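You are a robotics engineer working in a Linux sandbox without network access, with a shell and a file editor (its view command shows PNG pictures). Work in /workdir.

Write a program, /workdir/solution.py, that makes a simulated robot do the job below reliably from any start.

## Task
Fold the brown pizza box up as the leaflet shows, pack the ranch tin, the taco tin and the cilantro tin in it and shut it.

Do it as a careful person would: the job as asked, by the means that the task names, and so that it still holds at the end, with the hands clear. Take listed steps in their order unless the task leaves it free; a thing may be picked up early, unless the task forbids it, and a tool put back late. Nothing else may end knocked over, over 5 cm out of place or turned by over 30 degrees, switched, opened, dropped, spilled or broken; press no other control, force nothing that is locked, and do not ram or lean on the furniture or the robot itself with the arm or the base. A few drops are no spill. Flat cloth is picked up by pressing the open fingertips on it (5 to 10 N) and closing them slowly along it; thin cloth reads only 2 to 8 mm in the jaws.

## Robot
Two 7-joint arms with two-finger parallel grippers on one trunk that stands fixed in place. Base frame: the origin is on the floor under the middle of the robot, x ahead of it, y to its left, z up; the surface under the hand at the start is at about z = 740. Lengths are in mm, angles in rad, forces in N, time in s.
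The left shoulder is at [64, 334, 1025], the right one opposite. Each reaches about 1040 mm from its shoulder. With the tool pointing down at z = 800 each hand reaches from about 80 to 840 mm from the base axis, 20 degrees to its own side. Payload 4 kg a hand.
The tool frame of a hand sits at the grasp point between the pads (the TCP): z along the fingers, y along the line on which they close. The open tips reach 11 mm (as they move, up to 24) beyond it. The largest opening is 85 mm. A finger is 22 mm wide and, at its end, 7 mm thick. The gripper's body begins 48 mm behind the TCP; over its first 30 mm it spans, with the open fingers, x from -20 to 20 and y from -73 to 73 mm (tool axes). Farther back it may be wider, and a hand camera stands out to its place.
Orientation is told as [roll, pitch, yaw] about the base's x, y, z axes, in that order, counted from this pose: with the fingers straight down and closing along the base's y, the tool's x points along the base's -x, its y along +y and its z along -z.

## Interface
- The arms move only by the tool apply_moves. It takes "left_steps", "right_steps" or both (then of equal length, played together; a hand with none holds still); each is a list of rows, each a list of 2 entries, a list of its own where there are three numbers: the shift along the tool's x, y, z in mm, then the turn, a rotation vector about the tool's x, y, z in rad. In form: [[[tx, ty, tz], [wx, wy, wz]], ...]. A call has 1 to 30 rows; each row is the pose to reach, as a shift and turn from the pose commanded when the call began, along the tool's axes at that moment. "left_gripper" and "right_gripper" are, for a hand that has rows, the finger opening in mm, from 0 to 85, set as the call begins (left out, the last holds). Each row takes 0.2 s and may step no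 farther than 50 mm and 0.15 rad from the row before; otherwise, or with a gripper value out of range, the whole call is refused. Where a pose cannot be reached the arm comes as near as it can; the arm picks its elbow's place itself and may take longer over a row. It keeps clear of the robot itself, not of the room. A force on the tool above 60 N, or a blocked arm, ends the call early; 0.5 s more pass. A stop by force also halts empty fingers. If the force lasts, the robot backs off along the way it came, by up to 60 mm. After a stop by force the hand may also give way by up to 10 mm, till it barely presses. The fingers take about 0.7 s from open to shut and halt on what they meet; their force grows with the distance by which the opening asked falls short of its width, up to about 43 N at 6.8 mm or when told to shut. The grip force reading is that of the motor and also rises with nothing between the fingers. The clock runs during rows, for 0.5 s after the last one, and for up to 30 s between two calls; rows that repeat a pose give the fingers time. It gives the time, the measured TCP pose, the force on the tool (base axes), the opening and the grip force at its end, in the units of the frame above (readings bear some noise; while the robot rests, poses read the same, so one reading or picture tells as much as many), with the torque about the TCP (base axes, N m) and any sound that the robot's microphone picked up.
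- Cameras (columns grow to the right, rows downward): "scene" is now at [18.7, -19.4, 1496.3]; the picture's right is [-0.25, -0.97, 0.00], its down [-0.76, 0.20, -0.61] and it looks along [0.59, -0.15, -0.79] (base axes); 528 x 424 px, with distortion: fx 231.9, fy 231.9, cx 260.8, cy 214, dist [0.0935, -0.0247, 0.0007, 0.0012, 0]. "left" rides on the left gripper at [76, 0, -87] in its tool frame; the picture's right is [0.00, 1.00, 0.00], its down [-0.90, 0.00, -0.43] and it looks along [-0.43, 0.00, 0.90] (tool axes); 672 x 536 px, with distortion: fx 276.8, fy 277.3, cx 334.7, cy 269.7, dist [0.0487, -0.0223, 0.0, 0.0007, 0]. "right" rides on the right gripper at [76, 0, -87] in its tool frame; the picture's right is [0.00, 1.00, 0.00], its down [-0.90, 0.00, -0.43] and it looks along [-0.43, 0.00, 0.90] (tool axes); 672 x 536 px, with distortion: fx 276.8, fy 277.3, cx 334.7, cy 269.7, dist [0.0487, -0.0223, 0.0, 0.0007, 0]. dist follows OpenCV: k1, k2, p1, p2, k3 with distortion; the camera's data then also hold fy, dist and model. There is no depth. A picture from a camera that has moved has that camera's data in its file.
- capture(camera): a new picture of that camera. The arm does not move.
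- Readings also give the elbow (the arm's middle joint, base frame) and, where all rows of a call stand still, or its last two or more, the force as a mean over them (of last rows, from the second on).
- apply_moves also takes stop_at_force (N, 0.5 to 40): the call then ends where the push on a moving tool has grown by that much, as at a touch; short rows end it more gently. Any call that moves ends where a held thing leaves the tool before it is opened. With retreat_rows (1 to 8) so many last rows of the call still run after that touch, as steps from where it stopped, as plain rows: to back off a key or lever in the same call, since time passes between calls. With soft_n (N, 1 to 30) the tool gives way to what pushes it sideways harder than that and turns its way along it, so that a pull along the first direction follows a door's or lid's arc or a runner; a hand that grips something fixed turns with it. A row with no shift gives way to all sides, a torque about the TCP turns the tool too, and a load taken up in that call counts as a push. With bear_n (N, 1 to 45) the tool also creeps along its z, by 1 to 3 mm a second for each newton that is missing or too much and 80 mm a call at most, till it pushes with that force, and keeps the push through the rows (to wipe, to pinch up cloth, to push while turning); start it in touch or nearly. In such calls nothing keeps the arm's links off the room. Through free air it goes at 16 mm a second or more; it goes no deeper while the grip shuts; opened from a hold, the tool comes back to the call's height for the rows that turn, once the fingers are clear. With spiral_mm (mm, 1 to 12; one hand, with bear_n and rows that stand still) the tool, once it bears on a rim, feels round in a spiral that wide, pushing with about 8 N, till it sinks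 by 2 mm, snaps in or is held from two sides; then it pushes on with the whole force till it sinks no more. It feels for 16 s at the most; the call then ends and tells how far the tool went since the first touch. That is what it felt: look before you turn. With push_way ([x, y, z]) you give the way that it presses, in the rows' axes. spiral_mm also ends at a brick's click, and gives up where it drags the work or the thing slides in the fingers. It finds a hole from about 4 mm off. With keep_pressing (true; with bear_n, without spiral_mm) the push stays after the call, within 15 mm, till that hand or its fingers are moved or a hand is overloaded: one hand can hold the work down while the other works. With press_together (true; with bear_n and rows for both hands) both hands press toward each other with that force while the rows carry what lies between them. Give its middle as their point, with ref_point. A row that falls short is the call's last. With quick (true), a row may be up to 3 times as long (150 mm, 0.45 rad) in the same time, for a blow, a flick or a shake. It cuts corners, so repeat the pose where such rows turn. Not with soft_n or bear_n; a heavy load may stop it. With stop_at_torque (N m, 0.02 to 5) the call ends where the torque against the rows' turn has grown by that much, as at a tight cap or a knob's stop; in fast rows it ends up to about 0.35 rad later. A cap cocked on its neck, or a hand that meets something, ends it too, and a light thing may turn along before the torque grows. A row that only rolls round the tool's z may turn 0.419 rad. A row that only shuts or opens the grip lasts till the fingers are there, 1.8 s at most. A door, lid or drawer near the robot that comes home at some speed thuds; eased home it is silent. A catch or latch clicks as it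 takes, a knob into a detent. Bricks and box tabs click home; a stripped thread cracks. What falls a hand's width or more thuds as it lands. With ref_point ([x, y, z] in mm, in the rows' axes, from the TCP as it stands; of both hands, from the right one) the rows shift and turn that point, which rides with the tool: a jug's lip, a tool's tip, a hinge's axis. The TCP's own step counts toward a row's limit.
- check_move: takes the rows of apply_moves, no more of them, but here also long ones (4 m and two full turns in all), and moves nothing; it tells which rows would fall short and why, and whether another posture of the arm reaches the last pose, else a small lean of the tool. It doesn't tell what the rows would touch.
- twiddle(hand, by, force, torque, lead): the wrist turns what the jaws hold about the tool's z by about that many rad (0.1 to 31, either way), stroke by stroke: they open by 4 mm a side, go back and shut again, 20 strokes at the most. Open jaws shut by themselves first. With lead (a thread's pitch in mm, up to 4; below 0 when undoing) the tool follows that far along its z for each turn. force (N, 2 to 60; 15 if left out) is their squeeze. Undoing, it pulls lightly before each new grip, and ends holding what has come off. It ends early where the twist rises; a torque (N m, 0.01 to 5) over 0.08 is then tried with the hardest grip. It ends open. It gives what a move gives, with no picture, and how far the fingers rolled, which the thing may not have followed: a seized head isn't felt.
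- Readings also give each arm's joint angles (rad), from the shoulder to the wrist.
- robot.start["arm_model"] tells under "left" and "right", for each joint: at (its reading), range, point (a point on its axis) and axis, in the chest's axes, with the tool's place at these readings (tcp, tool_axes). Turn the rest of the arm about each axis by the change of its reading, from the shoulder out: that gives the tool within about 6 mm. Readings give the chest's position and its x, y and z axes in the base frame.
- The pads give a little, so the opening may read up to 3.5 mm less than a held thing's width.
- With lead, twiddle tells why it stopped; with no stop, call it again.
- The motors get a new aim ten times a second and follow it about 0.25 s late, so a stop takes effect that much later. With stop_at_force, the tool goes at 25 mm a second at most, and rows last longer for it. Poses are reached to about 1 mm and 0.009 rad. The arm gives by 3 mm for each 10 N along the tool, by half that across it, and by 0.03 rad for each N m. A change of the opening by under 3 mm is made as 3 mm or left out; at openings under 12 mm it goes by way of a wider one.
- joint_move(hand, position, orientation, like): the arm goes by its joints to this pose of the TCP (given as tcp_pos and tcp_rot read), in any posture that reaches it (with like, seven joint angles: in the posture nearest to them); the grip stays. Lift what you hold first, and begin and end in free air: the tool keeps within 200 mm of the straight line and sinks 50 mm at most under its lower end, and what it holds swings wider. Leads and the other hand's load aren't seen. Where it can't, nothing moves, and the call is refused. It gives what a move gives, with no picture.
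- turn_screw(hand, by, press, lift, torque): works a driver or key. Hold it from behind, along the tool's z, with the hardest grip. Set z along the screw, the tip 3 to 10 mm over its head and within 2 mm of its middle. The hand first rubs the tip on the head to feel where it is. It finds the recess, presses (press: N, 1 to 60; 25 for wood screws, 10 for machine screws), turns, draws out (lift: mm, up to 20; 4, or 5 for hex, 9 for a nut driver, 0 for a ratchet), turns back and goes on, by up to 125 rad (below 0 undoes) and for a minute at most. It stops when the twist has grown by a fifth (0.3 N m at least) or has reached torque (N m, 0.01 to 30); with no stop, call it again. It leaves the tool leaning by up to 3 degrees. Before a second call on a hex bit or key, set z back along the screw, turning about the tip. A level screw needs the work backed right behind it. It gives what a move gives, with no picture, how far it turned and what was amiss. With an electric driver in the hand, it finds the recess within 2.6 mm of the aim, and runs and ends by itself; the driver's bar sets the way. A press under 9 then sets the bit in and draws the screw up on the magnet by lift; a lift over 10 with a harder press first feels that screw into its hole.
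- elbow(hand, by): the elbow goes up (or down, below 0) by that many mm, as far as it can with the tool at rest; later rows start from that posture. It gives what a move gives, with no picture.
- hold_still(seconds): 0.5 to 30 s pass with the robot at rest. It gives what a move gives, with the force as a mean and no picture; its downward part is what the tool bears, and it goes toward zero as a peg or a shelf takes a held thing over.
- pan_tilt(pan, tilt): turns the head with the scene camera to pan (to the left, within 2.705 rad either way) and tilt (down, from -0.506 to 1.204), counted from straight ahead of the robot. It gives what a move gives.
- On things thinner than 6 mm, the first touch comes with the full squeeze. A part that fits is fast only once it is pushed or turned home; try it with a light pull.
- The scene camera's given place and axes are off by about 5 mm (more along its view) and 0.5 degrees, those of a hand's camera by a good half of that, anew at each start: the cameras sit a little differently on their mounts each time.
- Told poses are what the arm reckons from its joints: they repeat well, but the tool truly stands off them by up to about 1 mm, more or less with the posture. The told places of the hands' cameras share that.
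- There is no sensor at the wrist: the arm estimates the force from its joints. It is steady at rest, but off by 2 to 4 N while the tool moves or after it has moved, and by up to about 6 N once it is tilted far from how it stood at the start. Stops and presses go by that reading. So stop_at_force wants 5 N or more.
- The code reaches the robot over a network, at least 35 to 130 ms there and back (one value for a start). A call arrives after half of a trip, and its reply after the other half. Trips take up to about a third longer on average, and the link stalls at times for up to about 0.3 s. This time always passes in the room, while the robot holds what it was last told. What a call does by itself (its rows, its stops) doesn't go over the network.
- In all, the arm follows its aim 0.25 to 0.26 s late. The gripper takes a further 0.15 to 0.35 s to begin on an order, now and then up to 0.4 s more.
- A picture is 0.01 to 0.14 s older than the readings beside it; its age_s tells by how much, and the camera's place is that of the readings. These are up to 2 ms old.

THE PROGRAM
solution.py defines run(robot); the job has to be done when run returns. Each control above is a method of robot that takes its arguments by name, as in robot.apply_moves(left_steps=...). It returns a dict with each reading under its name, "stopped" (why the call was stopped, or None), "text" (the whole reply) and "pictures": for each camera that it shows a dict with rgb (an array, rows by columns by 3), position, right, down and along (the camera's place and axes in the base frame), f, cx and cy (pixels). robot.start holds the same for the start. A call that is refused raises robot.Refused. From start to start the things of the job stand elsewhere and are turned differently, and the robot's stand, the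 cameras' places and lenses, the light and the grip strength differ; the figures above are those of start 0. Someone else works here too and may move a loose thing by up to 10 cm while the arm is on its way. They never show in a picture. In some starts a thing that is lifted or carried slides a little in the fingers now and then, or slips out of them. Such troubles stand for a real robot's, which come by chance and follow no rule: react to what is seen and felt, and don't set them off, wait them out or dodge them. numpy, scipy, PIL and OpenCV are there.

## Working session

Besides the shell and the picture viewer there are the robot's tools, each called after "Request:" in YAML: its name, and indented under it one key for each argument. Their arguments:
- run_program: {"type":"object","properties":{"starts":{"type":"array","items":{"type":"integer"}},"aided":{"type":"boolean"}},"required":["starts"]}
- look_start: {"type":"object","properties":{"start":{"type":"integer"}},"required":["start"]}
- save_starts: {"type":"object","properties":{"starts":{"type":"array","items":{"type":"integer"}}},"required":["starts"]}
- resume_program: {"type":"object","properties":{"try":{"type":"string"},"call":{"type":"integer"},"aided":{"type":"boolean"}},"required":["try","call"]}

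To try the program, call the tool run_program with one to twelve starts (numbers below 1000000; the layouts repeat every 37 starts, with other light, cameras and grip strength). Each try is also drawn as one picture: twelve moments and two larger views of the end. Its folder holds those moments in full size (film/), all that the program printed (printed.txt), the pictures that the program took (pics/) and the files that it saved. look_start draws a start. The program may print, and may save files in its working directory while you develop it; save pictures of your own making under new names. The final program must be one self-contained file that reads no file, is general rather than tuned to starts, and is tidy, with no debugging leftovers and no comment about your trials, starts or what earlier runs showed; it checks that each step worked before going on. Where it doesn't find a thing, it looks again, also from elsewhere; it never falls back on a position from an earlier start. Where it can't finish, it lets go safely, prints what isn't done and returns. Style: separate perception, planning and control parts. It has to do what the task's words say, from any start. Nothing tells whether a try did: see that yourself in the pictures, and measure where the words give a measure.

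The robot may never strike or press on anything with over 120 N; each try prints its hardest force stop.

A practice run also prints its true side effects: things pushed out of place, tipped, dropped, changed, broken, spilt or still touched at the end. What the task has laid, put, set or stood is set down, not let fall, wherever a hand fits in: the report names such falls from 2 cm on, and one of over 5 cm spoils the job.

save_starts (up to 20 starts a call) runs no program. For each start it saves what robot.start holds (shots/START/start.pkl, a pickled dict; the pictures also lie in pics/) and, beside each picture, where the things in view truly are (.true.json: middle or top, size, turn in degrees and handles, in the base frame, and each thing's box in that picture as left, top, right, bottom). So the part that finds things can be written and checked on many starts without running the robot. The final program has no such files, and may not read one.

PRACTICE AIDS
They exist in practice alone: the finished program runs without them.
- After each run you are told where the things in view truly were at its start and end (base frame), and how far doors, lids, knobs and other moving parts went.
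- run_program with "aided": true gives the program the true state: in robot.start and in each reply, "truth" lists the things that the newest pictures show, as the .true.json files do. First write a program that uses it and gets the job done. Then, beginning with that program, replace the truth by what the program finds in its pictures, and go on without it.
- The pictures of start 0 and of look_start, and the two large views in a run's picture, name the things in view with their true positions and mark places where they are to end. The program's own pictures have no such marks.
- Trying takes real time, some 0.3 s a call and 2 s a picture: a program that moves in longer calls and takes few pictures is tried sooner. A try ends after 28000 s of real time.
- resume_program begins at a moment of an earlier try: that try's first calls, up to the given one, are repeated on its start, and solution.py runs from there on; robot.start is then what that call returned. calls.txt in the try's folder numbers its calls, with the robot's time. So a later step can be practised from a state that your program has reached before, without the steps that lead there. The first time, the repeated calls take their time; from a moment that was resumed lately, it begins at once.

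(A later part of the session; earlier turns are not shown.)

```bash
cd /workdir && cat src/60_job.py
```

```text
# ======================================================================================
# The job
# ======================================================================================

# The middle of the table in front of the robot, about which the blank is searched for.
WORK_AREA = Frame(540, -40, 0)
# The least angle at which a panel, let go, counts as folded.
FOLDED = {"side": 83, "ear": 76, "wing": 83, "flap": 48, "wall": 22}


class Job:
    TRIES = 4

    def __init__(self, robot):
        self.rig = Rig(robot)
        self.left, self.right = self.rig.left, self.rig.right
        self.attempt = 0
        self.frame = self.tray_frame = self.lid_frame = None
        self.angles = {}
        self.tins, self.first_seen, self.packed, self.slipped = {}, {}, {}, set()
        self.edge = self.wall_y = self.grip_tilt = None

    def steps(self):
        return [
            ("finding the blank", self.survey),
            ("lining up the cameras", self.calibrate),
            ("laying the blank out", self.lay_out),
            ("folding the sides", self.fold_sides),
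            ("folding the back ears", self.fold_back_ears),
            ("folding the front ears", self.fold_front_ears),
            ("rolling the front wall", self.roll_front),
            ("locking the front wall", self.lock_front),
            ("raising the back wall", self.raise_back),
            ("folding the wings and the flap", self.fold_lid_edges),
            ("raising the lid", self.raise_lid),
            *[(f"packing the {name} tin", partial(self.pack, name)) for name in TIN_COLOURS],
            ("checking the tins", self.check_tins),
            ("shutting the lid", self.shut),
        ]

    def run(self):
        steps = self.steps()
        for number, (what, step) in enumerate(steps):
            if not self.do(what, step):
                print("Not done: " + ", ".join(name for name, _ in steps[number:]) + ".")
                return
        print("The box is folded, packed and shut.")

    def do(self, what, step):
        """Try a step till it works, as long as both hands get clear after each failure."""
        for self.attempt in range(self.TRIES):
            try:
                step()
                return True
            except Trouble as trouble:
                print(f"Trouble with {what}: {trouble}.")
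            last = self.attempt == self.TRIES - 1
            # One hand may be caught under the other, so the first gets a second go.
            self.let_go(self.right, last)
            if not all([self.let_go(self.left, last), self.let_go(self.right, last)]):
                break
        return False

    def let_go(self, arm, for_good):
        """Lift a hand off the card. A tin is kept for the next try, or else set down."""
        try:
            arm.aim = arm.unloaded()
            if arm is self.right and self.holds_tin():
                if not for_good:
                    arm.rise(RIM_Z + 25)
                    return True
                arm.touch_down(TABLE, Way(arm.tip(TABLE) * (1, 1, 0), arm.aim.R, gap=TIN_WIDTH))
                arm.grip(TIN_RELEASE)
            elif 1.5 < arm.gap < 20:
                arm.grip(30)
            arm.rise(130)
            arm.aim = arm.pose
            return True
        except Trouble as trouble:
            print(f"The {arm.name} hand is not clear: {trouble}.")
            return False

    # ---- looking

    def look(self, arm, unsure=()):
        """Find the box again from where a hand is, leaving out the panels whose angles are unsure."""
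        def sure(name):
            return not any(hangs_from(name, root) for root in unsure)

        for _ in range(3):
            picture = arm.look()
            fit = find_box(picture, self.angles, [self.frame], sure)
            if fit.quality < 0.62 or fit.support < 12:
                guesses = search_box(picture, self.angles, self.frame, 130, 30, sure)
                fit = find_box(picture, self.angles, [self.frame, *guesses], sure)
            if fit.quality > 0.45 and fit.support > 12:
                self.frame = fit.frame
                return picture
            arm.move(Pose(arm.aim.p + 50 * UP, arm.aim.R))
        raise Trouble("the box is not to be seen")

    def folded(self, name):
        return self.angles.get(name, 0) >= FOLDED[name.split()[-1]]

    def check_folds(self, picture, names):
        for name in names:
            self.angles[name] = measure_fold(picture, self.frame, self.angles, name)
        for name in names:
            if not self.folded(name):
                raise Trouble(f"the {name} shows at {self.angles[name]:.0f} degrees")

    def note_sides(self, picture):
        for name in pair("side"):
            self.angles[name] = measure_fold(picture, self.frame, self.angles, name) or self.angles[name]

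    def note_tins(self, picture):
        for name in TIN_COLOURS:
            tin = find_tin(picture, name)
            if tin and tin.likeness > 0.45 and np.hypot(*tin.foot[:2]) < 1150:
                if name not in self.tins or tin.likeness > self.tins[name].likeness:
                    self.tins[name] = tin

    # ---- the blank

    def survey(self):
        shown, pictures, fits = self.rig.robot.start["pictures"], [], []

        def study(picture):
            pictures.append(picture)
            self.note_tins(picture)
            fits.append(find_box(picture, {}, search_box(picture, {}, WORK_AREA, 260, 50)))

        study(Picture(shown["left"]))
        study(Picture(shown["right"]))
        for arm, x, y in ((self.left, 450, 0), (self.right, 520, -290), (self.left, 600, 100), (self.left, 330, 0)):
            if any(fit.quality > 0.52 and fit.support > 45 for fit in fits) and len(self.tins) == len(TIN_COLOURS):
                break
            arm.follow(TABLE, Way((x, y, 300), tool_axes(0)))
            study(arm.look())
        best = max(fits, key=Fit.merit)
        if best.support < 35 or best.quality < 0.45:
            raise Trouble("the blank is not to be seen")
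        if len(self.tins) < len(TIN_COLOURS):
            raise Trouble("not all the tins are to be seen")
        self.frame = best.frame
        self.first_seen = {name: tin.foot for name, tin in self.tins.items()}
        self.wall_y = min(foot[1] for foot in self.first_seen.values()) - 66
        self.edge = find_table_edge(pictures + [Picture(shown["scene"], cast=np.zeros(3))], self.frame)

    def calibrate(self):
        """Find how each hand's camera sits, from views of the blank with the hand spun about."""
        self.right.travel(TABLE, Way((420, -260, 280), tool_axes(0)))
        self.right.swing(TABLE, Way((400, -280, 250), tool_axes(270)))
        self.left.swing(self.frame, Way((0, 110, 170), tool_axes(90)))
        seen = []
        for arm, views, rest in (
            (self.left, ((0, 60, 90), (-70, 60, 180), (0, 100, 270)), leaning("left", 0, 260, 130)),
            (self.right, ((0, -90, 270), (-70, -30, 180), (0, 10, 90)), leaning("right", 0, -110, 130)),
        ):
            arm.mount, pictures = None, []
            for x, y, spin in views:
                arm.travel(self.frame, Way((x, y, 130), tool_axes(spin)), grip=0)
                pictures.append(self.look(arm))
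            fit = fit_box(pictures, {}, self.frame, calibrate=True)
            if fit.quality < 0.55:
                raise Trouble("the views of the blank do not agree")
            self.frame, arm.mount, arm.cast = fit.frame, fit.mount, measure_cast(pictures, fit.frame)
            arm.travel(self.frame, rest)
            seen += pictures
        self.tray_frame, self.lid_frame = plan_work_frames(
            self.frame, self.edge, find_clear_depth(seen, self.frame), [tin.foot for tin in self.tins.values()])

    def lay_out(self):
        """Slide the blank, under a fingertip at either end, to where it is to be folded."""
        goal, ends = self.tray_frame, {self.left: 260, self.right: -112}

        def move_both(frames, heights, force=0):
            self.rig.play({arm: [arm.pose_for(frame, leaning(arm.name, 0, y, CARD + height, (0, 0, force)))
                                 for frame in frames for height in heights] for arm, y in ends.items()})

        for _ in range(14):
            for arm, y in ends.items():
                arm.travel(self.frame, leaning(arm.name, 0, y, 100))
            expected = self.frame
            self.look(self.right)
            if self.frame.apart(goal) < 14:
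                return
            if self.frame.apart(expected) < 35:
                path, end = plan_drag(self.frame, goal)
                move_both([self.frame], (80, 45, 15, 4, 0))
                move_both([self.frame], (0, 0), 10)
                move_both(path, (0,), 10)
                move_both(path[-1:], (0, 15, 55, 95))
                self.frame = end
        raise Trouble("the blank does not follow the fingers")

    # ---- the tray

    def fold_sides(self):
        arm = self.right
        arm.travel(self.frame, leaning("right", 0, -120, 130))
        self.look(arm, pair("side"))
        holder = Holder(self.left, self.frame, 35, 45)
        for sx in (1, -1):
            name = paired("side", sx)
            if not self.folded(name):
                self.fold_side(sx, holder)
                arm.travel(self.frame, leaning("right", sx * 70, -80, 110), leaning("right", sx * 30, -70, 90))
                self.angles.update({name: 90, paired("front ear", sx): -32, paired("back ear", sx): -32})
                self.check_folds(self.look(arm, [name]), [name])
        holder.release()
        arm.travel(self.frame, leaning("right", 0, -90, 110))

    def fold_side(self, sx, holder):
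        """The card springs back, so the side is pressed well past the upright."""
        arm, frame, crease = self.right, holder.frame, side_crease(sx)
        holder.brace(9 * crease.inward)
        arm.travel(frame, leaning("right", sx * 130, -110, 110))
        if self.angles.get(paired("side", sx), 0) < 30:
            crease = raise_edge(arm, frame, crease, holder)
        aim = 144
        arm.follow(frame, *crease.sweep_over(134), crease.sweep(140, 12), *[crease.sweep(aim, 18)] * 2)
        for _ in range(5):
            aim += np.clip(0.8 * (151 - crease.angle_at(arm.tip(frame, crease.corner))), -6, 4)
            arm.follow(frame, *[crease.sweep(aim, 18)] * 4)
        arm.follow(frame, crease.sweep(141, 6), *crease.sweep_back(141))

    def fold_ear(self, arm, sx, sy):
        there, back = ear_paths(arm.name, sx, sy)
        arm.follow(self.frame, *there, step=20)
        arm.follow(self.frame, *back, step=25)

    def fold_back_ears(self):
        arm, ears = self.left, pair("back ear")
        arm.travel(self.frame, leaning("left", 0, 130, 110))
        self.look(arm, ears)
        holder = Holder(self.right, self.frame, -35, 18)
        for sx in (1, -1):
            if not self.folded(paired("back ear", sx)):
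                self.fold_ear(arm, sx, 1)
        holder.release()
        self.right.travel(self.frame, leaning("right", 0, -110, 120))
        arm.travel(self.frame, leaning("left", 0, 80, 90))
        self.angles.update(dict.fromkeys(pair("side"), 80) | dict.fromkeys(ears, 96))
        picture = self.look(arm, pair("side"))
        self.note_sides(picture)
        self.check_folds(picture, ears)

    def fold_front_ears(self):
        """Folding the ears leans the sides out, so these are pushed upright again, too."""
        arm, ears = self.right, pair("front ear")
        arm.travel(self.frame, leaning("right", 0, -110, 120))
        self.look(arm, pair("side"))
        holder = Holder(self.left, self.frame, 35, 25)
        for sx in (-1, 1):
            clear = leaning("right", sx * 110, -120, 100)
            arm.travel(self.frame, clear)
            if not self.folded(paired("front ear", sx)):
                self.fold_ear(arm, sx, -1)
            arm.follow(self.frame, clear, *straighten_path(sx), clear, step=25)
        holder.release()
        self.left.travel(self.frame, leaning("left", 0, 150, 130))
        arm.travel(self.frame, leaning("right", 0, -60, 90))
        self.angles.update(dict.fromkeys(pair("side"), 90) | dict.fromkeys(ears, 95))
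        picture = self.look(arm, pair("side"))
        self.note_sides(picture)
        self.check_folds(picture, ears)
        # An error in the box's place adds to one side's angle what it takes from the other's.
        if np.mean([self.angles[name] for name in pair("side")]) < FOLDED["side"] + 3:
            raise Trouble("the sides still lean out")

    def roll_front(self):
        arm, half_rolled = self.right, "inner wall" in self.angles
        if self.folded("front wall"):
            return
        if self.attempt:
            self.left.travel(self.frame, leaning("left", 0, 150, 130))
            arm.travel(self.frame, leaning("right", 0, -40, 130), grip=0)
            self.look(arm, ["front wall"])
        frame = self.frame
        arm.rise(130)
        arm.swing(frame, Way((0, -200, 130), FRONT_CREASE.R), swivel=0.85)
        holder = Holder(self.left, frame, 40, 45)
        if not half_rolled:
            holder.brace(8 * EY)
            raise_edge(arm, frame, FRONT_CREASE, holder)
            arm.follow(frame, *front_sweep_path())
        holder.brace(3 * EY)
        stages = roll_stages(half_rolled)
        arm.travel(frame, stages[0][1][0], grip=stages[0][0])
        for gap, ways in stages:
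            arm.follow(frame, *ways, grip=gap, step=15)
        for height, pull in ((6, 0), (6, 0), (6, 0), (9, 0), (12, 0), (9, 12), (9, -12), (6, 0), (6, 0)):
            arm.follow(frame, *[astride_front(-69, height, 20, (0, pull, 0))] * 7, grip=0)
            if arm.gap < 12:
                break
        if arm.gap < 6:
            raise Trouble("the front wall got away from the fingers")
        if arm.gap > 12:
            self.angles.update({"front wall": 15, "wall top": 57, "inner wall": 35})
            arm.grip(85, 6)
            raise Trouble("the inner wall does not go home")
        self.angles.update(dict.fromkeys(["front wall", *pair("side"), *pair("front ear")], 90))
        self.angles.update({"wall top": 85, "inner wall": 95})
        arm.follow(frame, *[pinching_front()] * 3)
        holder.release()
        self.left.travel(frame, leaning("left", 0, 240, 130))
        arm.follow(self.lid_frame, pinching_front(), step=15)
        self.frame = self.lid_frame
        arm.follow(self.frame, *[astride_front(-53, 10, 60)] * 5, astride_front(-53, 100, 60), grip=60)

    def view_tray(self):
        self.right.rise(100)
        self.right.travel(self.frame, leaning("right", 0, -30, 130), grip=0)
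        return self.look(self.right, ["back wall"])

    def lock_front(self):
        """Press the front wall's top till the inner wall's tabs click into their slots."""
        if self.attempt:
            self.pinch_front()
            self.unpinch_front()
        self.view_tray()
        for x in (0, 50, -50):
            if self.rig.clicks >= 2:
                return
            frame = Frame(*self.frame.world((x, 0, 0))[:2], self.frame.yaw)
            presses = [on_rim(0, press) for press in (0, 8, 16, 24, 24, 8)]
            self.right.follow(frame, *[on_rim(0, 0, height) for height in (60, 30, 5)], *presses,
                              on_rim(0, 0, 10), on_rim(0, 0, 60))
        if self.rig.clicks < 2:
            raise Trouble("the tabs did not click")

    # ---- the lid

    def pinch_front(self):
        arm = self.right
        self.view_tray()
        arm.travel(self.frame, astride_front(-65, 100, 36), grip=36)
        arm.follow(self.frame, astride_front(-65, 60, 36), astride_front(-65, 18, 36), step=25)
        arm.follow(self.frame, *[pinching_front()] * 6, grip=0)
        if not 6 < arm.gap < 12:
            raise Trouble("the fingers missed the front wall")

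    def unpinch_front(self):
        self.right.follow(self.frame, *[astride_front(-65, 12, 36)] * 5, astride_front(-65, 100, 36), grip=36)

    def swing_lid_up(self, length):
        """Tip the box so that the left fingers get under the lid, and sweep the lid upright."""
        arm, frame = self.left, self.frame
        arm.rise(170)
        arm.travel(frame, behind_lid(200), behind_lid(25), grip=0)
        self.right.follow(frame, *[pinching_front(tilt, 4) for tilt in (0, 3, 6, 9, 11)])
        arm.follow(frame, under_lid(19, length, -6), step=20)
        self.right.follow(frame, *[pinching_front(tilt, 8) for tilt in (8, 5, 2, 0)])
        angles = (*range(22, 60, 5), *range(65, 101, 10), *[108] * 6)
        arm.follow(frame, *[under_lid(angle, length) for angle in angles], step=20)
        arm.follow(frame, *[under_lid(angle, length, 0) for angle in (95, 80, 65, 50, 40)],
                   under_lid(36, length, -25), step=30)
        arm.travel(frame, over_lid(320), over_lid(200))
        self.angles["lid"] = 4
        self.check_folds(arm.look(), ["back wall"])

    def raise_back(self):
        """Crease the back wall, then lay the lid back so that the table can bear it for its own folds."""
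        self.pinch_front()
        self.swing_lid_up(LID_LENGTH + FLAP_LENGTH)
        self.left.follow(self.frame, *lay_back_path(), step=30)
        self.rig.wait(3)
        self.left.travel(self.frame, leaning("left", 0, 240, 140))
        self.angles.update({"back wall": 1, "lid": 0})
        self.unpinch_front()

    def fold_lid_edges(self):
        arm, view = self.left, leaning("left", 0, 220, 140)
        folds = {"far wing": (wing_crease(1), 168, 4), "near wing": (wing_crease(-1), 168, 4),
                 "flap": (FLAP_CREASE, 115, 3)}
        arm.travel(self.frame, view)
        self.look(arm, folds)
        arm.travel(self.frame, leaning("left", 0, 340, 120))
        self.right.travel(self.frame, leaning("right", 0, -60, 130), leaning("right", 0, 195, 130), grip=0)
        holder = Holder(self.right, self.frame, 195, 35, above=100)
        for name, (crease, end, dwell) in folds.items():
            if not self.folded(name):
                clear = crease.way(vec(crease.edge()[0], 320, 110))
                holder.brace(7 * crease.inward)
                arm.travel(self.frame, clear)
                if self.angles.get(name, 0) < 30:
                    crease = raise_edge(arm, self.frame, crease, holder)
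                arm.follow(self.frame, *crease.sweep_over(end), crease.sweep(end, 5))
                self.rig.wait(dwell)
                arm.follow(self.frame, *crease.sweep_back(end), clear)
                self.angles[name] = 0.57 * end
        arm.travel(self.frame, leaning("left", 0, 340, 120))
        holder.release(110)
        self.right.travel(self.frame, leaning("right", 0, 150, 130), leaning("right", 0, -60, 130))
        arm.travel(self.frame, view)
        self.check_folds(self.look(arm, folds), folds)

    def raise_lid(self):
        self.pinch_front()
        self.swing_lid_up(LID_LENGTH + 1)
        self.left.travel(self.frame, over_lid(320), behind_lid(200))
        self.unpinch_front()

    # ---- the tins

    def pack(self, name):
        """A tin that has slipped is taken up and set in its place afresh, even if it fell into the box."""
        self.packed.pop(name, None)
        if self.holds_tin():
            self.place_tin(name)
        else:
            self.tins[name] = self.seek_tin(name)
            if name in self.slipped or not lies_packed(self.frame.local(self.tins[name].foot)):
                self.slipped.discard(name)
                self.pick_tin(name)
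                self.place_tin(name)
        self.note_packed(self.view_tray(), name)
        if name not in self.packed:
            raise Trouble(f"the {name} tin does not lie well in the box")

    def check_tins(self):
        picture = self.view_tray()
        for name in TIN_COLOURS:
            self.packed.pop(name, None)
            self.note_packed(picture, name)
        for name in TIN_COLOURS:
            if name not in self.packed:
                self.pack(name)

    def note_packed(self, picture, name):
        tin = find_tin(picture, name, CARD)
        if tin and tin.likeness > 0.6:
            self.tins[name], place = tin, self.frame.local(tin.foot)[:2]
            if lies_packed(place):
                self.packed[name] = place

    def seek_tin(self, name):
        """Look for a tin where it was last seen, then about the board and the box."""
        arm, last = self.right, self.tins[name].foot
        places = [last, (last + self.frame.origin) / 2, self.frame.origin, self.first_seen[name],
                  self.frame.world((-120, -150, 0)), self.frame.world((120, -150, 0))]
        arm.rise(130)
        arm.grip(TIN_OPENING)
        for heading in (-80, -30):
            for x, y, _ in places:
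                view = Way((min(x, 720), max(y + 60, self.wall_y + 130), 160), tin_tool(heading, 10))
                arm.swing(TABLE, view, swivel=0.25)
                tin = find_standing_tin(arm.look(), name, self.frame)
                if tin and tin.likeness > 0.5:
                    return tin
        raise Trouble(f"the {name} tin is not to be seen")

    def tins_stand_at(self, feet, name):
        """Look from over a tin whether it and its neighbours still stand where they were thought to."""
        picture = self.right.look()
        for other in self.tins.keys() - self.packed.keys() - {name}:
            seen = find_standing_tin(picture, other, self.frame)
            self.tins[other] = seen if seen and seen.likeness > 0.8 else self.tins[other]
        self.tins[name] = find_standing_tin(picture, name, self.frame) or self.seek_tin(name)
        return all(np.linalg.norm(TABLE.local(self.tins[key].foot) - feet[key]) < 10 for key in feet)

    def approach_tin(self, name):
        """Come down over a tin, and give the heading and tilt to grip it with."""
        arm = self.right
        for _ in range(5):
            feet = {key: TABLE.local(tin.foot) for key, tin in self.tins.items()}
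            others = [feet[key] for key in feet if key != name]
            obstacles = tin_obstacles(feet[name], others, self.wall_y, self.frame)
            grip = plan_tin_grip(feet[name], obstacles, arm.chain.shoulder)
            arm.travel(TABLE, over_tin(feet[name], grip, 60), grip=TIN_OPENING)
            if self.tins_stand_at(feet, name):
                arm.touch_down(TABLE, over_tin(feet[name], grip, 24), force=10)
                if self.tins_stand_at(feet, name):
                    return grip
            arm.rise(70)
        raise Trouble(f"the {name} tin is not found in the same place twice")

    def pick_tin(self, name):
        grip = self.approach_tin(name)
        arm, foot, self.grip_tilt = self.right, TABLE.local(self.tins[name].foot), grip[1]
        for height in (22, 0):
            arm.touch_down(TABLE, over_tin(foot, grip, height), force=10)
            if arm.tip(TABLE)[2] > over_tin(foot, grip, height + 10).tip[2]:
                raise Trouble(f"the fingers did not get down beside the {name} tin")
        arm.grip(TIN_GRIP, 5)
        self.carry(name, TABLE, over_tin(foot, grip, 8), over_tin(foot, grip, plan_tin_lift(foot, self.frame)))

    def holds_tin(self):
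        return self.right.opening == TIN_GRIP and abs(self.right.gap - TIN_WIDTH) < 4.5

    def carry(self, name, frame, *ways):
        arrived = self.holds_tin() and self.right.follow(frame, *ways, step=30, may_stop=True)
        if not (arrived and self.holds_tin()):
            self.tins[name] = Tin(TABLE.world(self.right.tip(TABLE) * (1, 1, 0)), 0.0)
            self.slipped.add(name)
            raise Trouble(f"the {name} tin is not safe in the fingers")

    def place_tin(self, name):
        """Carry a tin low, lift it over the rim, look for room, and set it down."""
        arm, holding = self.right, partial(holding_tin, self.grip_tilt)
        wanted = TIN_PLACES[sorted(self.tins, key=lambda other: self.first_seen[other][0]).index(name)]
        if arm.tip(self.frame)[2] < RIM_Z + 12:
            self.carry(name, self.frame, holding(0, -165, 42), holding(-10, -135, RIM_Z + 15))
        self.carry(name, self.frame, holding(-25, -10, RIM_Z + 15))
        picture = self.look(arm, ["back wall"])
        for other in self.packed:
            self.note_packed(picture, other)
        place = plan_tin_place(wanted, self.packed.values())
        foot = arm.tip(self.frame) - holding(0, 0, 0).tip
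        held = find_tin(picture, name, foot[2])
        slid = self.frame.local(held.foot) - foot if held and held.likeness > 0.6 else np.zeros(3)
        x, y = place - np.clip(slid[:2], -15, 15)
        self.carry(name, self.frame, holding(x, y, RIM_Z + 15), holding(x, y, 30))
        for force in (7, 10):
            arm.touch_down(self.frame, holding(x, y, -4), force)
            if arm.tip(self.frame)[2] < holding(x, y, CARD + 15).tip[2]:
                break
        else:
            raise Trouble(f"the {name} tin does not get down to the bottom")
        self.tins[name] = Tin(self.frame.world((*place, CARD)), 0.0)
        arm.grip(TIN_RELEASE)
        arm.rise(120)

    # ---- shutting

    def shut(self):
        """The right fingers hold the front wall and guide the flap in, while the left ones bring the lid down."""
        left, right = self.left, self.right
        if self.attempt:
            right.travel(self.frame, leaning("right", 0, -150, 130), grip=0)
            left.travel(self.frame, over_lid(320), behind_lid(200), grip=0)
            self.view_tray()
        frame = self.frame
        rim = Frame(*frame.world(1.5 * self.attempt * EY)[:2], frame.yaw)

        def lower_lid(angle, lean=None):
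            paths = {left: left.through([left.pose_for(frame, on_lid(angle))], 15)}
            if lean is not None:
                paths[right] = right.through([right.pose_for(rim, on_rim(lean))], 15)
            self.rig.play(paths)
            if left.force(frame)[2] > 28:
                raise Trouble("the lid is caught")

        right.follow(rim, *[on_rim(15, 0, height) for height in (60, 30, 5)],
                     *[on_rim(15, press) for press in (0, 8, 16, 20)], on_rim(20), on_rim(25), grip=0)
        left.follow(frame, under_lid(36, LID_LENGTH, -25), under_lid(38, LID_LENGTH, -4))
        left.follow(frame, *[under_lid(angle, LID_LENGTH) for angle in range(44, 81, 9)],
                    *[on_lid(angle) for angle in (*range(80, 151, 10), 154)], step=20)
        for angle, lean in ((153, 18), (151, 11), (149, 4), (148, -3), (153, -3), (157, -3), (161, -3),
                            (165, -2), (168, 2), (171, 7), (173, 13)):
            lower_lid(angle, lean)
        right.follow(rim, on_rim(15, 8), on_rim(15, 0), on_rim(15, 0, 6), leaning("right", 0, -105, 70),
                     leaning("right", 0, -130, 120))
        for angle in (176, 179, 181):
            lower_lid(angle)
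        left.rise(150)
        left.travel(frame, leaning("left", 0, 250, 200))
        right.travel(frame, leaning("right", 0, -50, 110))
        if not lid_is_down(self.look(right, ["back wall"]), self.frame, self.angles):
            raise Trouble("the lid does not stay down")
        right.travel(frame, leaning("right", 0, -130, 200))


def run(robot):
    Job(robot).run()
```

```bash
cd /workdir && cat dev/t_flute2.py
```

```text
import pickle,numpy as np,collections
from scipy.ndimage import gaussian_filter1d
np.set_printoptions(suppress=True,precision=3,linewidth=200)
R=pickle.load(open('dev/flutes.pkl','rb'))
W=np.convolve(np.ones(8),np.ones(24))/96
def plain(p):
    b=p[:,0]; return np.median(np.abs(np.convolve(b*np.exp(2j*np.pi*np.arange(len(b))/8),W,'valid')))
def clear(p):
    return plain(p)*(p[:,2].mean()>0.5)
def lit(p):
    b=np.exp(p[:,0]); return np.median(np.abs(np.convolve(b*np.exp(2j*np.pi*np.arange(len(b))/8),W,'valid')))/100
def pure(p):
    b=p[:,0]; c=np.abs(np.convolve(b*np.exp(2j*np.pi*np.arange(len(b))/8),W,'valid'))
    var=np.convolve(b*b,W/2,'valid')-np.convolve(b,W/2,'valid')**2
    return np.median(c*np.minimum(1,c*c/(2*var+1e-6)))
for f in (plain,pure):
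    D=collections.defaultdict(list)
    for run,step,nm,meas,true,cand,prof in R:
        c=gaussian_filter1d([f(p) for p in prof],0.7); near=np.abs(cand-true)<11
        D[f'{step:02d} '+nm.split(' ',1)[1]].append((c[near].max(),c[np.abs(cand-true)>18].max(),c[near].max()/np.median(c),cand[c.argmax()]-true))
    print(f.__name__)
    for k in sorted(D):
        v=np.array(D[k]); print(f'{k:13s}',len(v),'peak',np.percentile(v[:,0],[0,5,50]),'other',np.percentile(v[:,1],[50,95,100]),'ratio',np.percentile(v[:,2],[0,5]).round(1),'minrel',(v[:,0]/v[:,1]).min().round(2),'err',v[:,3].min().round(),v[:,3].max().round())
```

```bash
cd /workdir && cat src/10_geometry.py src/20_model.py src/30_perception.py
```

```text
"""Fold a pizza box from its flat blank, pack three seasoning tins in it and shut it.

Parts: geometry, the model of the box, perception, planning, control, and the job.
Lengths are in mm and forces in N; angles are in degrees unless said otherwise.
"""
import re
from collections import namedtuple
from copy import copy
from functools import partial

import cv2
import numpy as np
from scipy.ndimage import gaussian_filter1d
from scipy.spatial.transform import Rotation

# ======================================================================================
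# Geometry
# ======================================================================================

DEG = np.pi / 180
EX, EY, UP = np.eye(3)
TABLE_Z = 740.0
POINTING_DOWN = np.diag([-1.0, 1.0, -1.0])

Pose = namedtuple("Pose", "p R")


class Trouble(Exception):
    """A step could not be done."""


def vec(*values):
    return np.array(values, float)


def unit(v):
    return v / (np.linalg.norm(v, axis=-1, keepdims=True) + 1e-12)


def turn(axis, angle):
    return Rotation.from_rotvec(np.asarray(axis) * angle * DEG).as_matrix()


def tool_axes(spin, lean=0.0):
    """A tool pointing down, spun about the vertical, with its top then leant toward -y."""
    return turn(EX, lean) @ turn(UP, spin) @ POINTING_DOWN


class Frame:
    """A frame that stands on the table top."""

    def __init__(self, x, y, yaw):
        self.x, self.y, self.yaw = float(x), float(y), float(yaw)
        self.origin = vec(x, y, TABLE_Z)
        self.R = turn(UP, yaw)

    def world(self, points):
        return np.asarray(points, float) @ self.R.T + self.origin

    def local(self, points):
        return (np.asarray(points, float) - self.origin) @ self.R

    def changed(self, dx, dy, dyaw=0.0):
        return Frame(self.x + dx, self.y + dy, self.yaw + dyaw)

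    def apart(self, other):
        """About how far the box's panels lie apart in the two frames."""
        return np.hypot(self.x - other.x, self.y - other.y) + 200 * DEG * abs(self.yaw - other.yaw)

    def toward(self, other, share):
        return self.changed(*(share * vec(other.x - self.x, other.y - self.y, other.yaw - self.yaw)))

    def path_to(self, other, step):
        count = int(self.apart(other) / step) + 1
        return [self.toward(other, k / count) for k in range(1, count + 1)]


TABLE = Frame(0, 0, 0)


# ======================================================================================
# The box
#
# Box frame: the origin is under the middle of the bottom, y runs toward the lid and x away
# from the robot. The sign sx picks the far (+1) or the near (-1) one of two like panels.
# ======================================================================================

CARD = 3.0
SIDE_X, SIDE_LENGTH = 91.4, 49.6
WALL_Y, WALL_HEIGHT = 86.6, 49.0
FRONT_LENGTH = 104.1
LID_X, LID_LENGTH = 87.0, 162.8
WING_LENGTH, FLAP_LENGTH = 41.0, 40.2
FLAP_Y = WALL_Y + WALL_HEIGHT + LID_LENGTH
RIM_Y, RIM_Z = -83.2, 52.0
TIN_RADIUS, TIN_HEIGHT, BOARD_HEIGHT = 26.0, 20.0, 8.0

# The outline is given as the blank lies flat, from one end of the hinge round to the other;
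# "out" points from the hinge across the panel and "cuts" numbers the outline's free edges.
Panel = namedtuple("Panel", "parent out outline cuts")


def paired(name, sx):
    return ("far " if sx > 0 else "near ") + name


def pair(name):
    return [paired(name, 1), paired(name, -1)]


def make_panels():
    def across(half):
        return half + [(-x, y) for x, y in half[::-1]]

    panels = {
        "bottom": Panel(None, EY, across([(91.4, -86.6), (91.4, 86.6)]), ()),
        "front wall": Panel("bottom", -EY, across([(91.4, -86.6), (91.4, -135.6)]), (0, 2)),
        "wall top": Panel("front wall", -EY, across([(88.5, -135.6), (88.5, -142.3)]), ()),
        "inner wall": Panel("wall top", -EY, across([(88.5, -142.3), (85.5, -190.7)]), (0, 1, 2)),
        "back wall": Panel("bottom", EY, across([(91.4, 86.6), (91.4, 135.7)]), (0, 2)),
        "lid": Panel("back wall", EY, across([(87, 135.7), (87, 298.5)]), ()),
        "flap": Panel("lid", EY, across([(81, 298.5), (70, 338.7)]), (0, 1, 2)),
    }
    for sx in (1, -1):
        side = paired("side", sx)
        for name, parent, out, outline, cuts in (
            ("side", "bottom", sx * EX, [(91.4, -83.2), (141, -83.2), (141, 83.2), (91.4, 83.2)], (1,)),
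            ("front ear", side, -EY,
             [(94.5, -83.2), (94.5, -143.5), (129.5, -143.5), (139.5, -122), (139.5, -83.2)], (1, 2, 3)),
            ("back ear", side, EY,
             [(94.5, 83.2), (94.5, 139), (129.5, 139), (139.5, 119), (139.5, 83.2)], (1, 2, 3)),
            ("wing", "lid", sx * EX,
             [(87, 140), (104, 153), (128, 186), (128, 275), (87, 291)], (1, 2, 3)),
        ):
            panels[paired(name, sx)] = Panel(parent, out, [(sx * x, y) for x, y in outline], cuts)
    return panels


PANELS = make_panels()


def panel_placements(angles):
    """For each panel the (R, t) that takes its flat points to the box frame at these fold angles."""
    placed = {"bottom": (np.eye(3), np.zeros(3))}
    for name, panel in PANELS.items():
        if panel.parent:
            R, t = placed[panel.parent]
            hinge = vec(*panel.outline[0], CARD / 2)
            fold = turn(np.cross(panel.out, UP), angles.get(name, 0.0))
            placed[name] = (R @ fold, t + R @ (hinge - fold @ hinge))
    return placed


def lies_flat(name, angles):
    return name is None or (abs(angles.get(name, 0.0)) < 8 and lies_flat(PANELS[name].parent, angles))


def hangs_from(name, root):
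    return name is not None and (name == root or hangs_from(PANELS[name].parent, root))


# ======================================================================================
# Perception
# ======================================================================================

CREASE, OUTLINE, EDGE = range(3)
BRIGHT, TINT, CLEAR = range(3)
MOUNT_SPREAD = vec(3, 3, 5, 0.006, 0.006, 0.006)
# Colours are log red, green and blue against grey; the tint is red less blue.
CARD_COLOUR, GRIPPER_COLOUR = vec(0.38, 0.23, 0), vec(0.10, 0.06, 0)
GREY_TINT = 0.24


class Picture:
    """A picture as log brightness and brown tint, with the camera that took it.

    A mount is a correction of the told camera: a shift, and a turn in rad, in its own axes.
    Till a hand camera's colour cast is known, it is guessed from the gripper's black body.
    """

    def __init__(self, data, mount=None, cast=None):
        self.data, self.calibrated = data, mount is not None
        self.mount = mount if self.calibrated else np.zeros(6)
        raw = np.log(np.asarray(data["rgb"], np.float32) + 4)
        self.cast = raw[490:530, 290:380].mean((0, 1)) - GRIPPER_COLOUR if cast is None else cast
        self.colour = raw - (self.cast - self.cast.mean()).astype(np.float32)
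        tint = self.colour[..., 0] - self.colour[..., 2]
        foreign = (cv2.GaussianBlur(tint, (0, 0), 2) < GREY_TINT).astype(np.uint8)
        foreign = cv2.dilate(cv2.erode(foreign, np.ones((5, 5))), np.ones((9, 9)))
        self.layers = np.dstack([self.colour.mean(2), tint, 1 - foreign]).astype(np.float32)

    def camera(self, mount=None):
        """The camera's place, and its axes as rows."""
        mount = self.mount if mount is None else mount
        told = np.array([self.data[k] for k in ("right", "down", "along")], float)
        axes = Rotation.from_rotvec(mount[3:]).as_matrix().T @ told
        return np.array(self.data["position"], float) + mount[:3] @ told, axes

    def project(self, points):
        place, axes = self.camera()
        x, y, z = np.moveaxis((points - place) @ axes.T, -1, 0)
        x, y = x / np.maximum(z, 1), y / np.maximum(z, 1)
        k1, k2, p1, p2, k3 = self.data.get("dist", np.zeros(5))
        r2 = np.minimum(x * x + y * y, 3.0)
        gain = 1 + r2 * (k1 + r2 * (k2 + r2 * k3))
        u = x * gain + 2 * p1 * x * y + p2 * (r2 + 2 * x * x)
        v = y * gain + 2 * p2 * x * y + p1 * (r2 + 2 * y * y)
        u = np.where((z > 1) & (r2 < 3), u * self.data["f"] + self.data["cx"], -100)
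        v = np.where((z > 1) & (r2 < 3), v * self.data.get("fy", self.data["f"]) + self.data["cy"], -100)
        return u.astype(np.float32), v.astype(np.float32)

    def sample(self, points, image=None):
        """The image's values where these points show; outside the picture they are zero."""
        u, v = self.project(points.reshape(len(points), -1, 3))
        values = cv2.remap(self.layers if image is None else image, u, v, cv2.INTER_LINEAR)
        return values.reshape(*points.shape[:-1], -1)

    def top_view(self, xs, ys, height, image=None):
        """The picture laid on a level plane above the table; rows go with xs, columns with ys."""
        x, y = np.meshgrid(xs, ys, indexing="ij")
        return self.sample(np.dstack([x, y, np.full(x.shape, TABLE_Z + height)]), image)


def measure_cast(pictures, blank):
    """The colour cast of the camera that took these pictures of the flat blank."""
    points = blank.world([[(x, y, CARD) for x in range(-70, 71, 10)] for y in range(-170, 281, 10)])
    colours = np.array([picture.sample(points, picture.colour) + picture.cast for picture in pictures])
    shown = colours[np.array([picture.sample(points)[..., CLEAR] > 0.9 for picture in pictures])]
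    return np.median(shown - shown.mean(1, keepdims=True), 0) - CARD_COLOUR


class Marks:
    """The lines that show on the box at given fold angles, cut into short pieces."""

    PIECE = 22.0

    def __init__(self, angles, wanted=lambda name: True, hinges=True):
        self.placed = panel_placements(angles)
        rows = []
        for name, kind, a, b, outward in self.lines(angles, hinges):
            if wanted(name):
                R, t = self.placed[name]
                count = max(1, round(np.linalg.norm(b - a) / self.PIECE))
                for i in range(count):
                    rows.append((R @ (a + (b - a) * (i + 0.5) / count) + t, R @ (b - a) / count,
                                 R @ outward, kind, name))
        self.centre, self.span, self.outward, self.kind, self.panel = map(np.array, zip(*rows))

    @staticmethod
    def lines(angles, hinges):
        for name, panel in PANELS.items():
            flat = lies_flat(name, angles)
            corners = np.array([(x, y, CARD if flat else CARD / 2) for x, y in panel.outline])
            for i in panel.cuts:
                a, b = corners[i], corners[i + 1]
                outward = unit(np.cross(b - a, UP))
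                outward *= np.sign(outward @ (a - corners.mean(0)))
                if flat and name in ("front wall", "back wall"):
                    if lies_flat(paired("side", a[0]), angles):
                        yield name, CREASE, a + 1.7 * outward, b + 1.7 * outward, outward
                        continue
                yield name, OUTLINE if flat else EDGE, a, b, outward
            if panel.parent and hinges:
                a, b = corners[0], corners[-1]
                if flat:
                    yield name, CREASE, a, b, panel.out
                elif name == "wall top":
                    yield name, EDGE, a + vec(0, 1.5, -1.5), b + vec(0, 1.5, -1.5), panel.out
                    yield name, EDGE, a + vec(0, -8.2, -1.5), b + vec(0, -8.2, -1.5), panel.out
                elif abs(angles.get(name, 0.0)) > 30 and name != "inner wall":
                    yield name, EDGE, a, b, panel.out
        if lies_flat("front wall", angles):
            for sx in (1, -1):
                yield "bottom", CREASE, vec(sx * 33, -81.7, CARD), vec(sx * 69, -81.7, CARD), EY

    def hidden(self, eye):
        """Which pieces lie behind another panel, seen from this point of the box frame."""
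        hidden = np.zeros(len(self.centre), bool)
        for name, (R, t) in self.placed.items():
            start, ends = R.T @ (eye - t), (self.centre - t) @ R
            share = (CARD / 2 - start[2]) / (ends[:, 2] - start[2] + 1e-9)
            hit = start + share[:, None] * (ends - start)
            corners = np.array(PANELS[name].outline, float)
            edges, to_hit = np.roll(corners, -1, 0) - corners, hit[:, None, :2] - corners
            sides = edges[:, 0] * to_hit[..., 1] - edges[:, 1] * to_hit[..., 0]
            inside = (sides > 0).all(1) | (sides < 0).all(1)
            hidden |= inside & (share > 0) & (share < 1) & (np.abs(ends[:, 2] - CARD / 2) > 5)
        return hidden


class Match:
    """How strongly a picture shows each mark, at each offset across it."""

    STEP = 0.5

    def __init__(self, picture, marks, frame, reach=9.0):
        self.picture, self.marks = picture, marks
        self.offsets = np.arange(-reach, reach + 0.1, self.STEP)
        eye = picture.camera()[0]
        self.centre, span = frame.world(marks.centre), marks.span @ frame.R.T
        sideways = np.cross(unit(span), unit(self.centre - eye))
        self.across = unit(sideways)
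        self.across *= np.where((self.across * (marks.outward @ frame.R.T)).sum(1) < 0, -1, 1)[:, None]
        margin = 10
        wide = np.arange(-reach - margin * self.STEP, reach + margin * self.STEP + 0.1, self.STEP)
        values = picture.sample(self.centre[:, None, None]
                                + span[:, None, None] * np.linspace(-0.45, 0.45, 14)[:, None, None]
                                + self.across[:, None, None] * wide[:, None])
        profile = values.mean(1)

        def slope(layer, width, order):
            steps = width / self.STEP
            smooth = gaussian_filter1d(profile[..., layer], steps, axis=1, mode="nearest")
            for _ in range(order):
                smooth = np.gradient(smooth, axis=1) * steps
            return smooth[:, margin:-margin]

        responses = {
            CREASE: slope(BRIGHT, 1.7, 2) / 0.022,
            OUTLINE: slope(TINT, 1.7, 1) / 0.04,
            EDGE: np.maximum(slope(BRIGHT, 1.5, 2) / 0.08,
                             np.hypot(slope(BRIGHT, 1.2, 1) / 0.09, slope(TINT, 1.7, 1) / 0.08)),
        }
        self.response = np.tanh(np.choose(marks.kind[:, None], [responses[k] for k in range(3)]))
        self.seen = ((values[..., CLEAR].min(1)[:, np.abs(wide) < 7] > 0.5).all(1)
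                     & (np.linalg.norm(sideways, axis=1) > 0.3) & ~marks.hidden(frame.local(eye)))
        self.response[~self.seen] = 0

    def strength(self, shifts=0.0, slack=1.5):
        """Each mark's best response near the given offset, and where that is."""
        near = np.exp(-0.5 * ((self.offsets - np.reshape(shifts, (-1, 1))) / slack) ** 2)
        weighted = self.response * near
        best = weighted.argmax(1)
        around = np.clip(best[:, None] + np.arange(-2, 3), 0, len(self.offsets) - 1)
        mass = np.maximum(np.take_along_axis(self.response, around, 1), 0) ** 4 + 1e-9
        return np.maximum(weighted.max(1), 0), (self.offsets[around] * mass).sum(1) / mass.sum(1)

    def shifts(self, frame, mount):
        """How far across each mark would show in this frame and with this camera mount."""
        place, axes = self.picture.camera(mount)
        place0, axes0 = self.picture.camera()
        shown = (frame.world(self.marks.centre) - place) @ axes.T @ axes0 + place0
        return ((shown - self.centre) * self.across).sum(1)


class Fit(namedtuple("Fit", "frame mount quality support")):
    """Support is the summed strength of the marks in view, and quality their mean strength."""

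    def merit(self):
        return self.quality * self.support


def find_box(picture, angles, guesses, wanted=lambda name: True):
    """The best fit from any of these guesses; till the camera's mount is known, that is fitted too."""
    fits = [fit_box([picture], angles, guess, wanted) for guess in guesses]
    if not picture.calibrated:
        fits = [fit_box([copy(picture)], angles, fit.frame, wanted, calibrate=True) for fit in fits]
    return max(fits, key=Fit.merit)


def fit_box(pictures, angles, frame, wanted=lambda name: True, calibrate=False):
    """Refine the box's frame on the pictures and, if asked, the mount of their common camera."""
    marks = Marks(angles, wanted)
    spread = np.r_[6, 6, 2, MOUNT_SPREAD if calibrate else []]
    trust = np.tile(np.choose(marks.kind, [1.0, 0.4, 0.5]), len(pictures))
    for first in (True, False):
        matches = [Match(picture, marks, frame, 12 if first else 7) for picture in pictures]

        def shifts(change):
            moved = frame.changed(*change[:3])
            return [m.shifts(moved, m.picture.mount + (change[3:] if calibrate else 0)) for m in matches]

        slopes = np.array([np.concatenate(shifts(c)) for c in np.diag(spread)]).T
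        prior = np.r_[0, 0, 0, pictures[0].mount / MOUNT_SPREAD if calibrate else []]
        change = np.zeros(len(spread))
        if first and not calibrate:
            change = best_on_grid(matches, slopes)
        for slack in (5, 4, 3, 3) if first and calibrate else (2.5, 2, 1.5):
            expected = (slopes @ change).reshape(len(matches), -1)
            strength, found = np.hstack([m.strength(e, slack) for m, e in zip(matches, expected)])
            weighted = slopes.T * (strength ** 2 * trust)
            change = np.linalg.solve(weighted @ slopes + np.eye(len(spread)), weighted @ found - prior)
        change *= spread
        frame = frame.changed(*change[:3])
        if calibrate:
            for picture in pictures:
                picture.mount = picture.mount + change[3:]
    seen = sum(m.seen.sum() for m in matches)
    return Fit(frame, pictures[0].mount, strength.sum() / max(seen, 8), strength.sum())


def best_on_grid(matches, slopes):
    """The change of the frame, in units of its spread, at which the marks respond most."""
    response = gaussian_filter1d(np.vstack([m.response for m in matches]), 2, axis=1)
    grid = np.stack(np.meshgrid(*[np.linspace(-1.4, 1.4, 17)] * 3), -1).reshape(-1, 3)
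    index = np.round(grid @ slopes.T / Match.STEP).astype(int) + response.shape[1] // 2
    total = response[np.arange(len(response)), np.clip(index, 0, response.shape[1] - 1)].sum(1)
    return grid[(total - 0.5 * (grid ** 2).sum(1)).argmax()]


def search_box(picture, angles, around, reach, swing, wanted=lambda name: True):
    """A few distinct frames, within reach and swing of a guess, in which the box's level lines show best."""
    cell, extent = 2.5, 350.0
    marks = Marks(angles, wanted)
    level = np.abs(unit(marks.span)).max(1) > 0.995
    level &= (np.abs(marks.span[:, 2]) < 2) & ((marks.centre[:, 2] < 6) | (np.abs(marks.centre[:, 2] - 51) < 4))
    level &= ~marks.hidden(around.local(picture.camera()[0])) | all(abs(a) < 8 for a in angles.values())
    half, span = round((reach + extent) / cell), round(reach / cell)
    fine = np.arange(-2 * half, 2 * half + 1) * cell / 2
    tops = {}
    for high in set(marks.centre[level, 2] > 25):
        tops[high] = cv2.pyrDown(picture.top_view(around.x + fine, around.y + fine, 51 if high else CARD))
    found = []
    for yaw in around.yaw + np.arange(-swing, swing + 0.1, 1.5):
        spin = cv2.getRotationMatrix2D((half, half), -yaw, 1)
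        turned = {high: cv2.warpAffine(top, spin, top.shape[:2]) for high, top in tops.items()}
        maps, score = {}, np.zeros((2 * span + 1, 2 * span + 1), np.float32)
        for i in np.flatnonzero(level):
            axis = int(abs(marks.span[i, 0]) > abs(marks.span[i, 1]))
            key = (marks.centre[i, 2] > 25, axis, marks.kind[i])
            if key not in maps:
                maps[key] = line_map(turned[key[0]], axis, key[2])
            row, col = half - span + np.round(marks.centre[i, :2] / cell).astype(int)
            sign = np.sign(marks.outward[i, axis]) if marks.kind[i] == OUTLINE else 1
            score += sign * maps[key][row:row + 2 * span + 1, col:col + 2 * span + 1]
        for _ in range(3):
            _, best, _, (col, row) = cv2.minMaxLoc(score)
            shift = turn(UP, yaw) @ vec(row - span, col - span, 0) * cell
            found.append((best, Frame(around.x + shift[0], around.y + shift[1], yaw)))
            cv2.circle(score, (col, row), 8, -1e3, cv2.FILLED)
    distinct = []
    for _, frame in sorted(found, key=lambda peak: -peak[0]):
        if all(frame.apart(other) > 14 for other in distinct):
            distinct.append(frame)
    return distinct[:6]


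def line_map(top, axis, kind):
    """The response of a top view to lines of one kind that run square to the given axis."""
    def shifted(image, by):
        return np.roll(image, -by, axis)

    smooth = cv2.blur(top, (9, 1) if axis == 0 else (1, 9))
    bright, tint = smooth[..., BRIGHT], smooth[..., TINT]
    ridge = (shifted(bright, 2) + shifted(bright, -2)) / 2 - bright
    ridge -= np.abs(shifted(bright, 2) - shifted(bright, -2)) / 4
    step = (shifted(tint, 1) + shifted(tint, 2) - shifted(tint, -1) - shifted(tint, -2)) / 2
    if kind == CREASE:
        response = ridge / 0.04
    elif kind == OUTLINE:
        response = 0.7 * step / 0.1
    else:
        response = np.maximum(ridge, np.abs(shifted(bright, 1) - shifted(bright, -1))) / 0.2
    clear = cv2.erode(smooth[..., CLEAR], np.ones((5, 5))) > 0.95
    return np.where(clear, np.tanh(response), 0).astype(np.float32)
```

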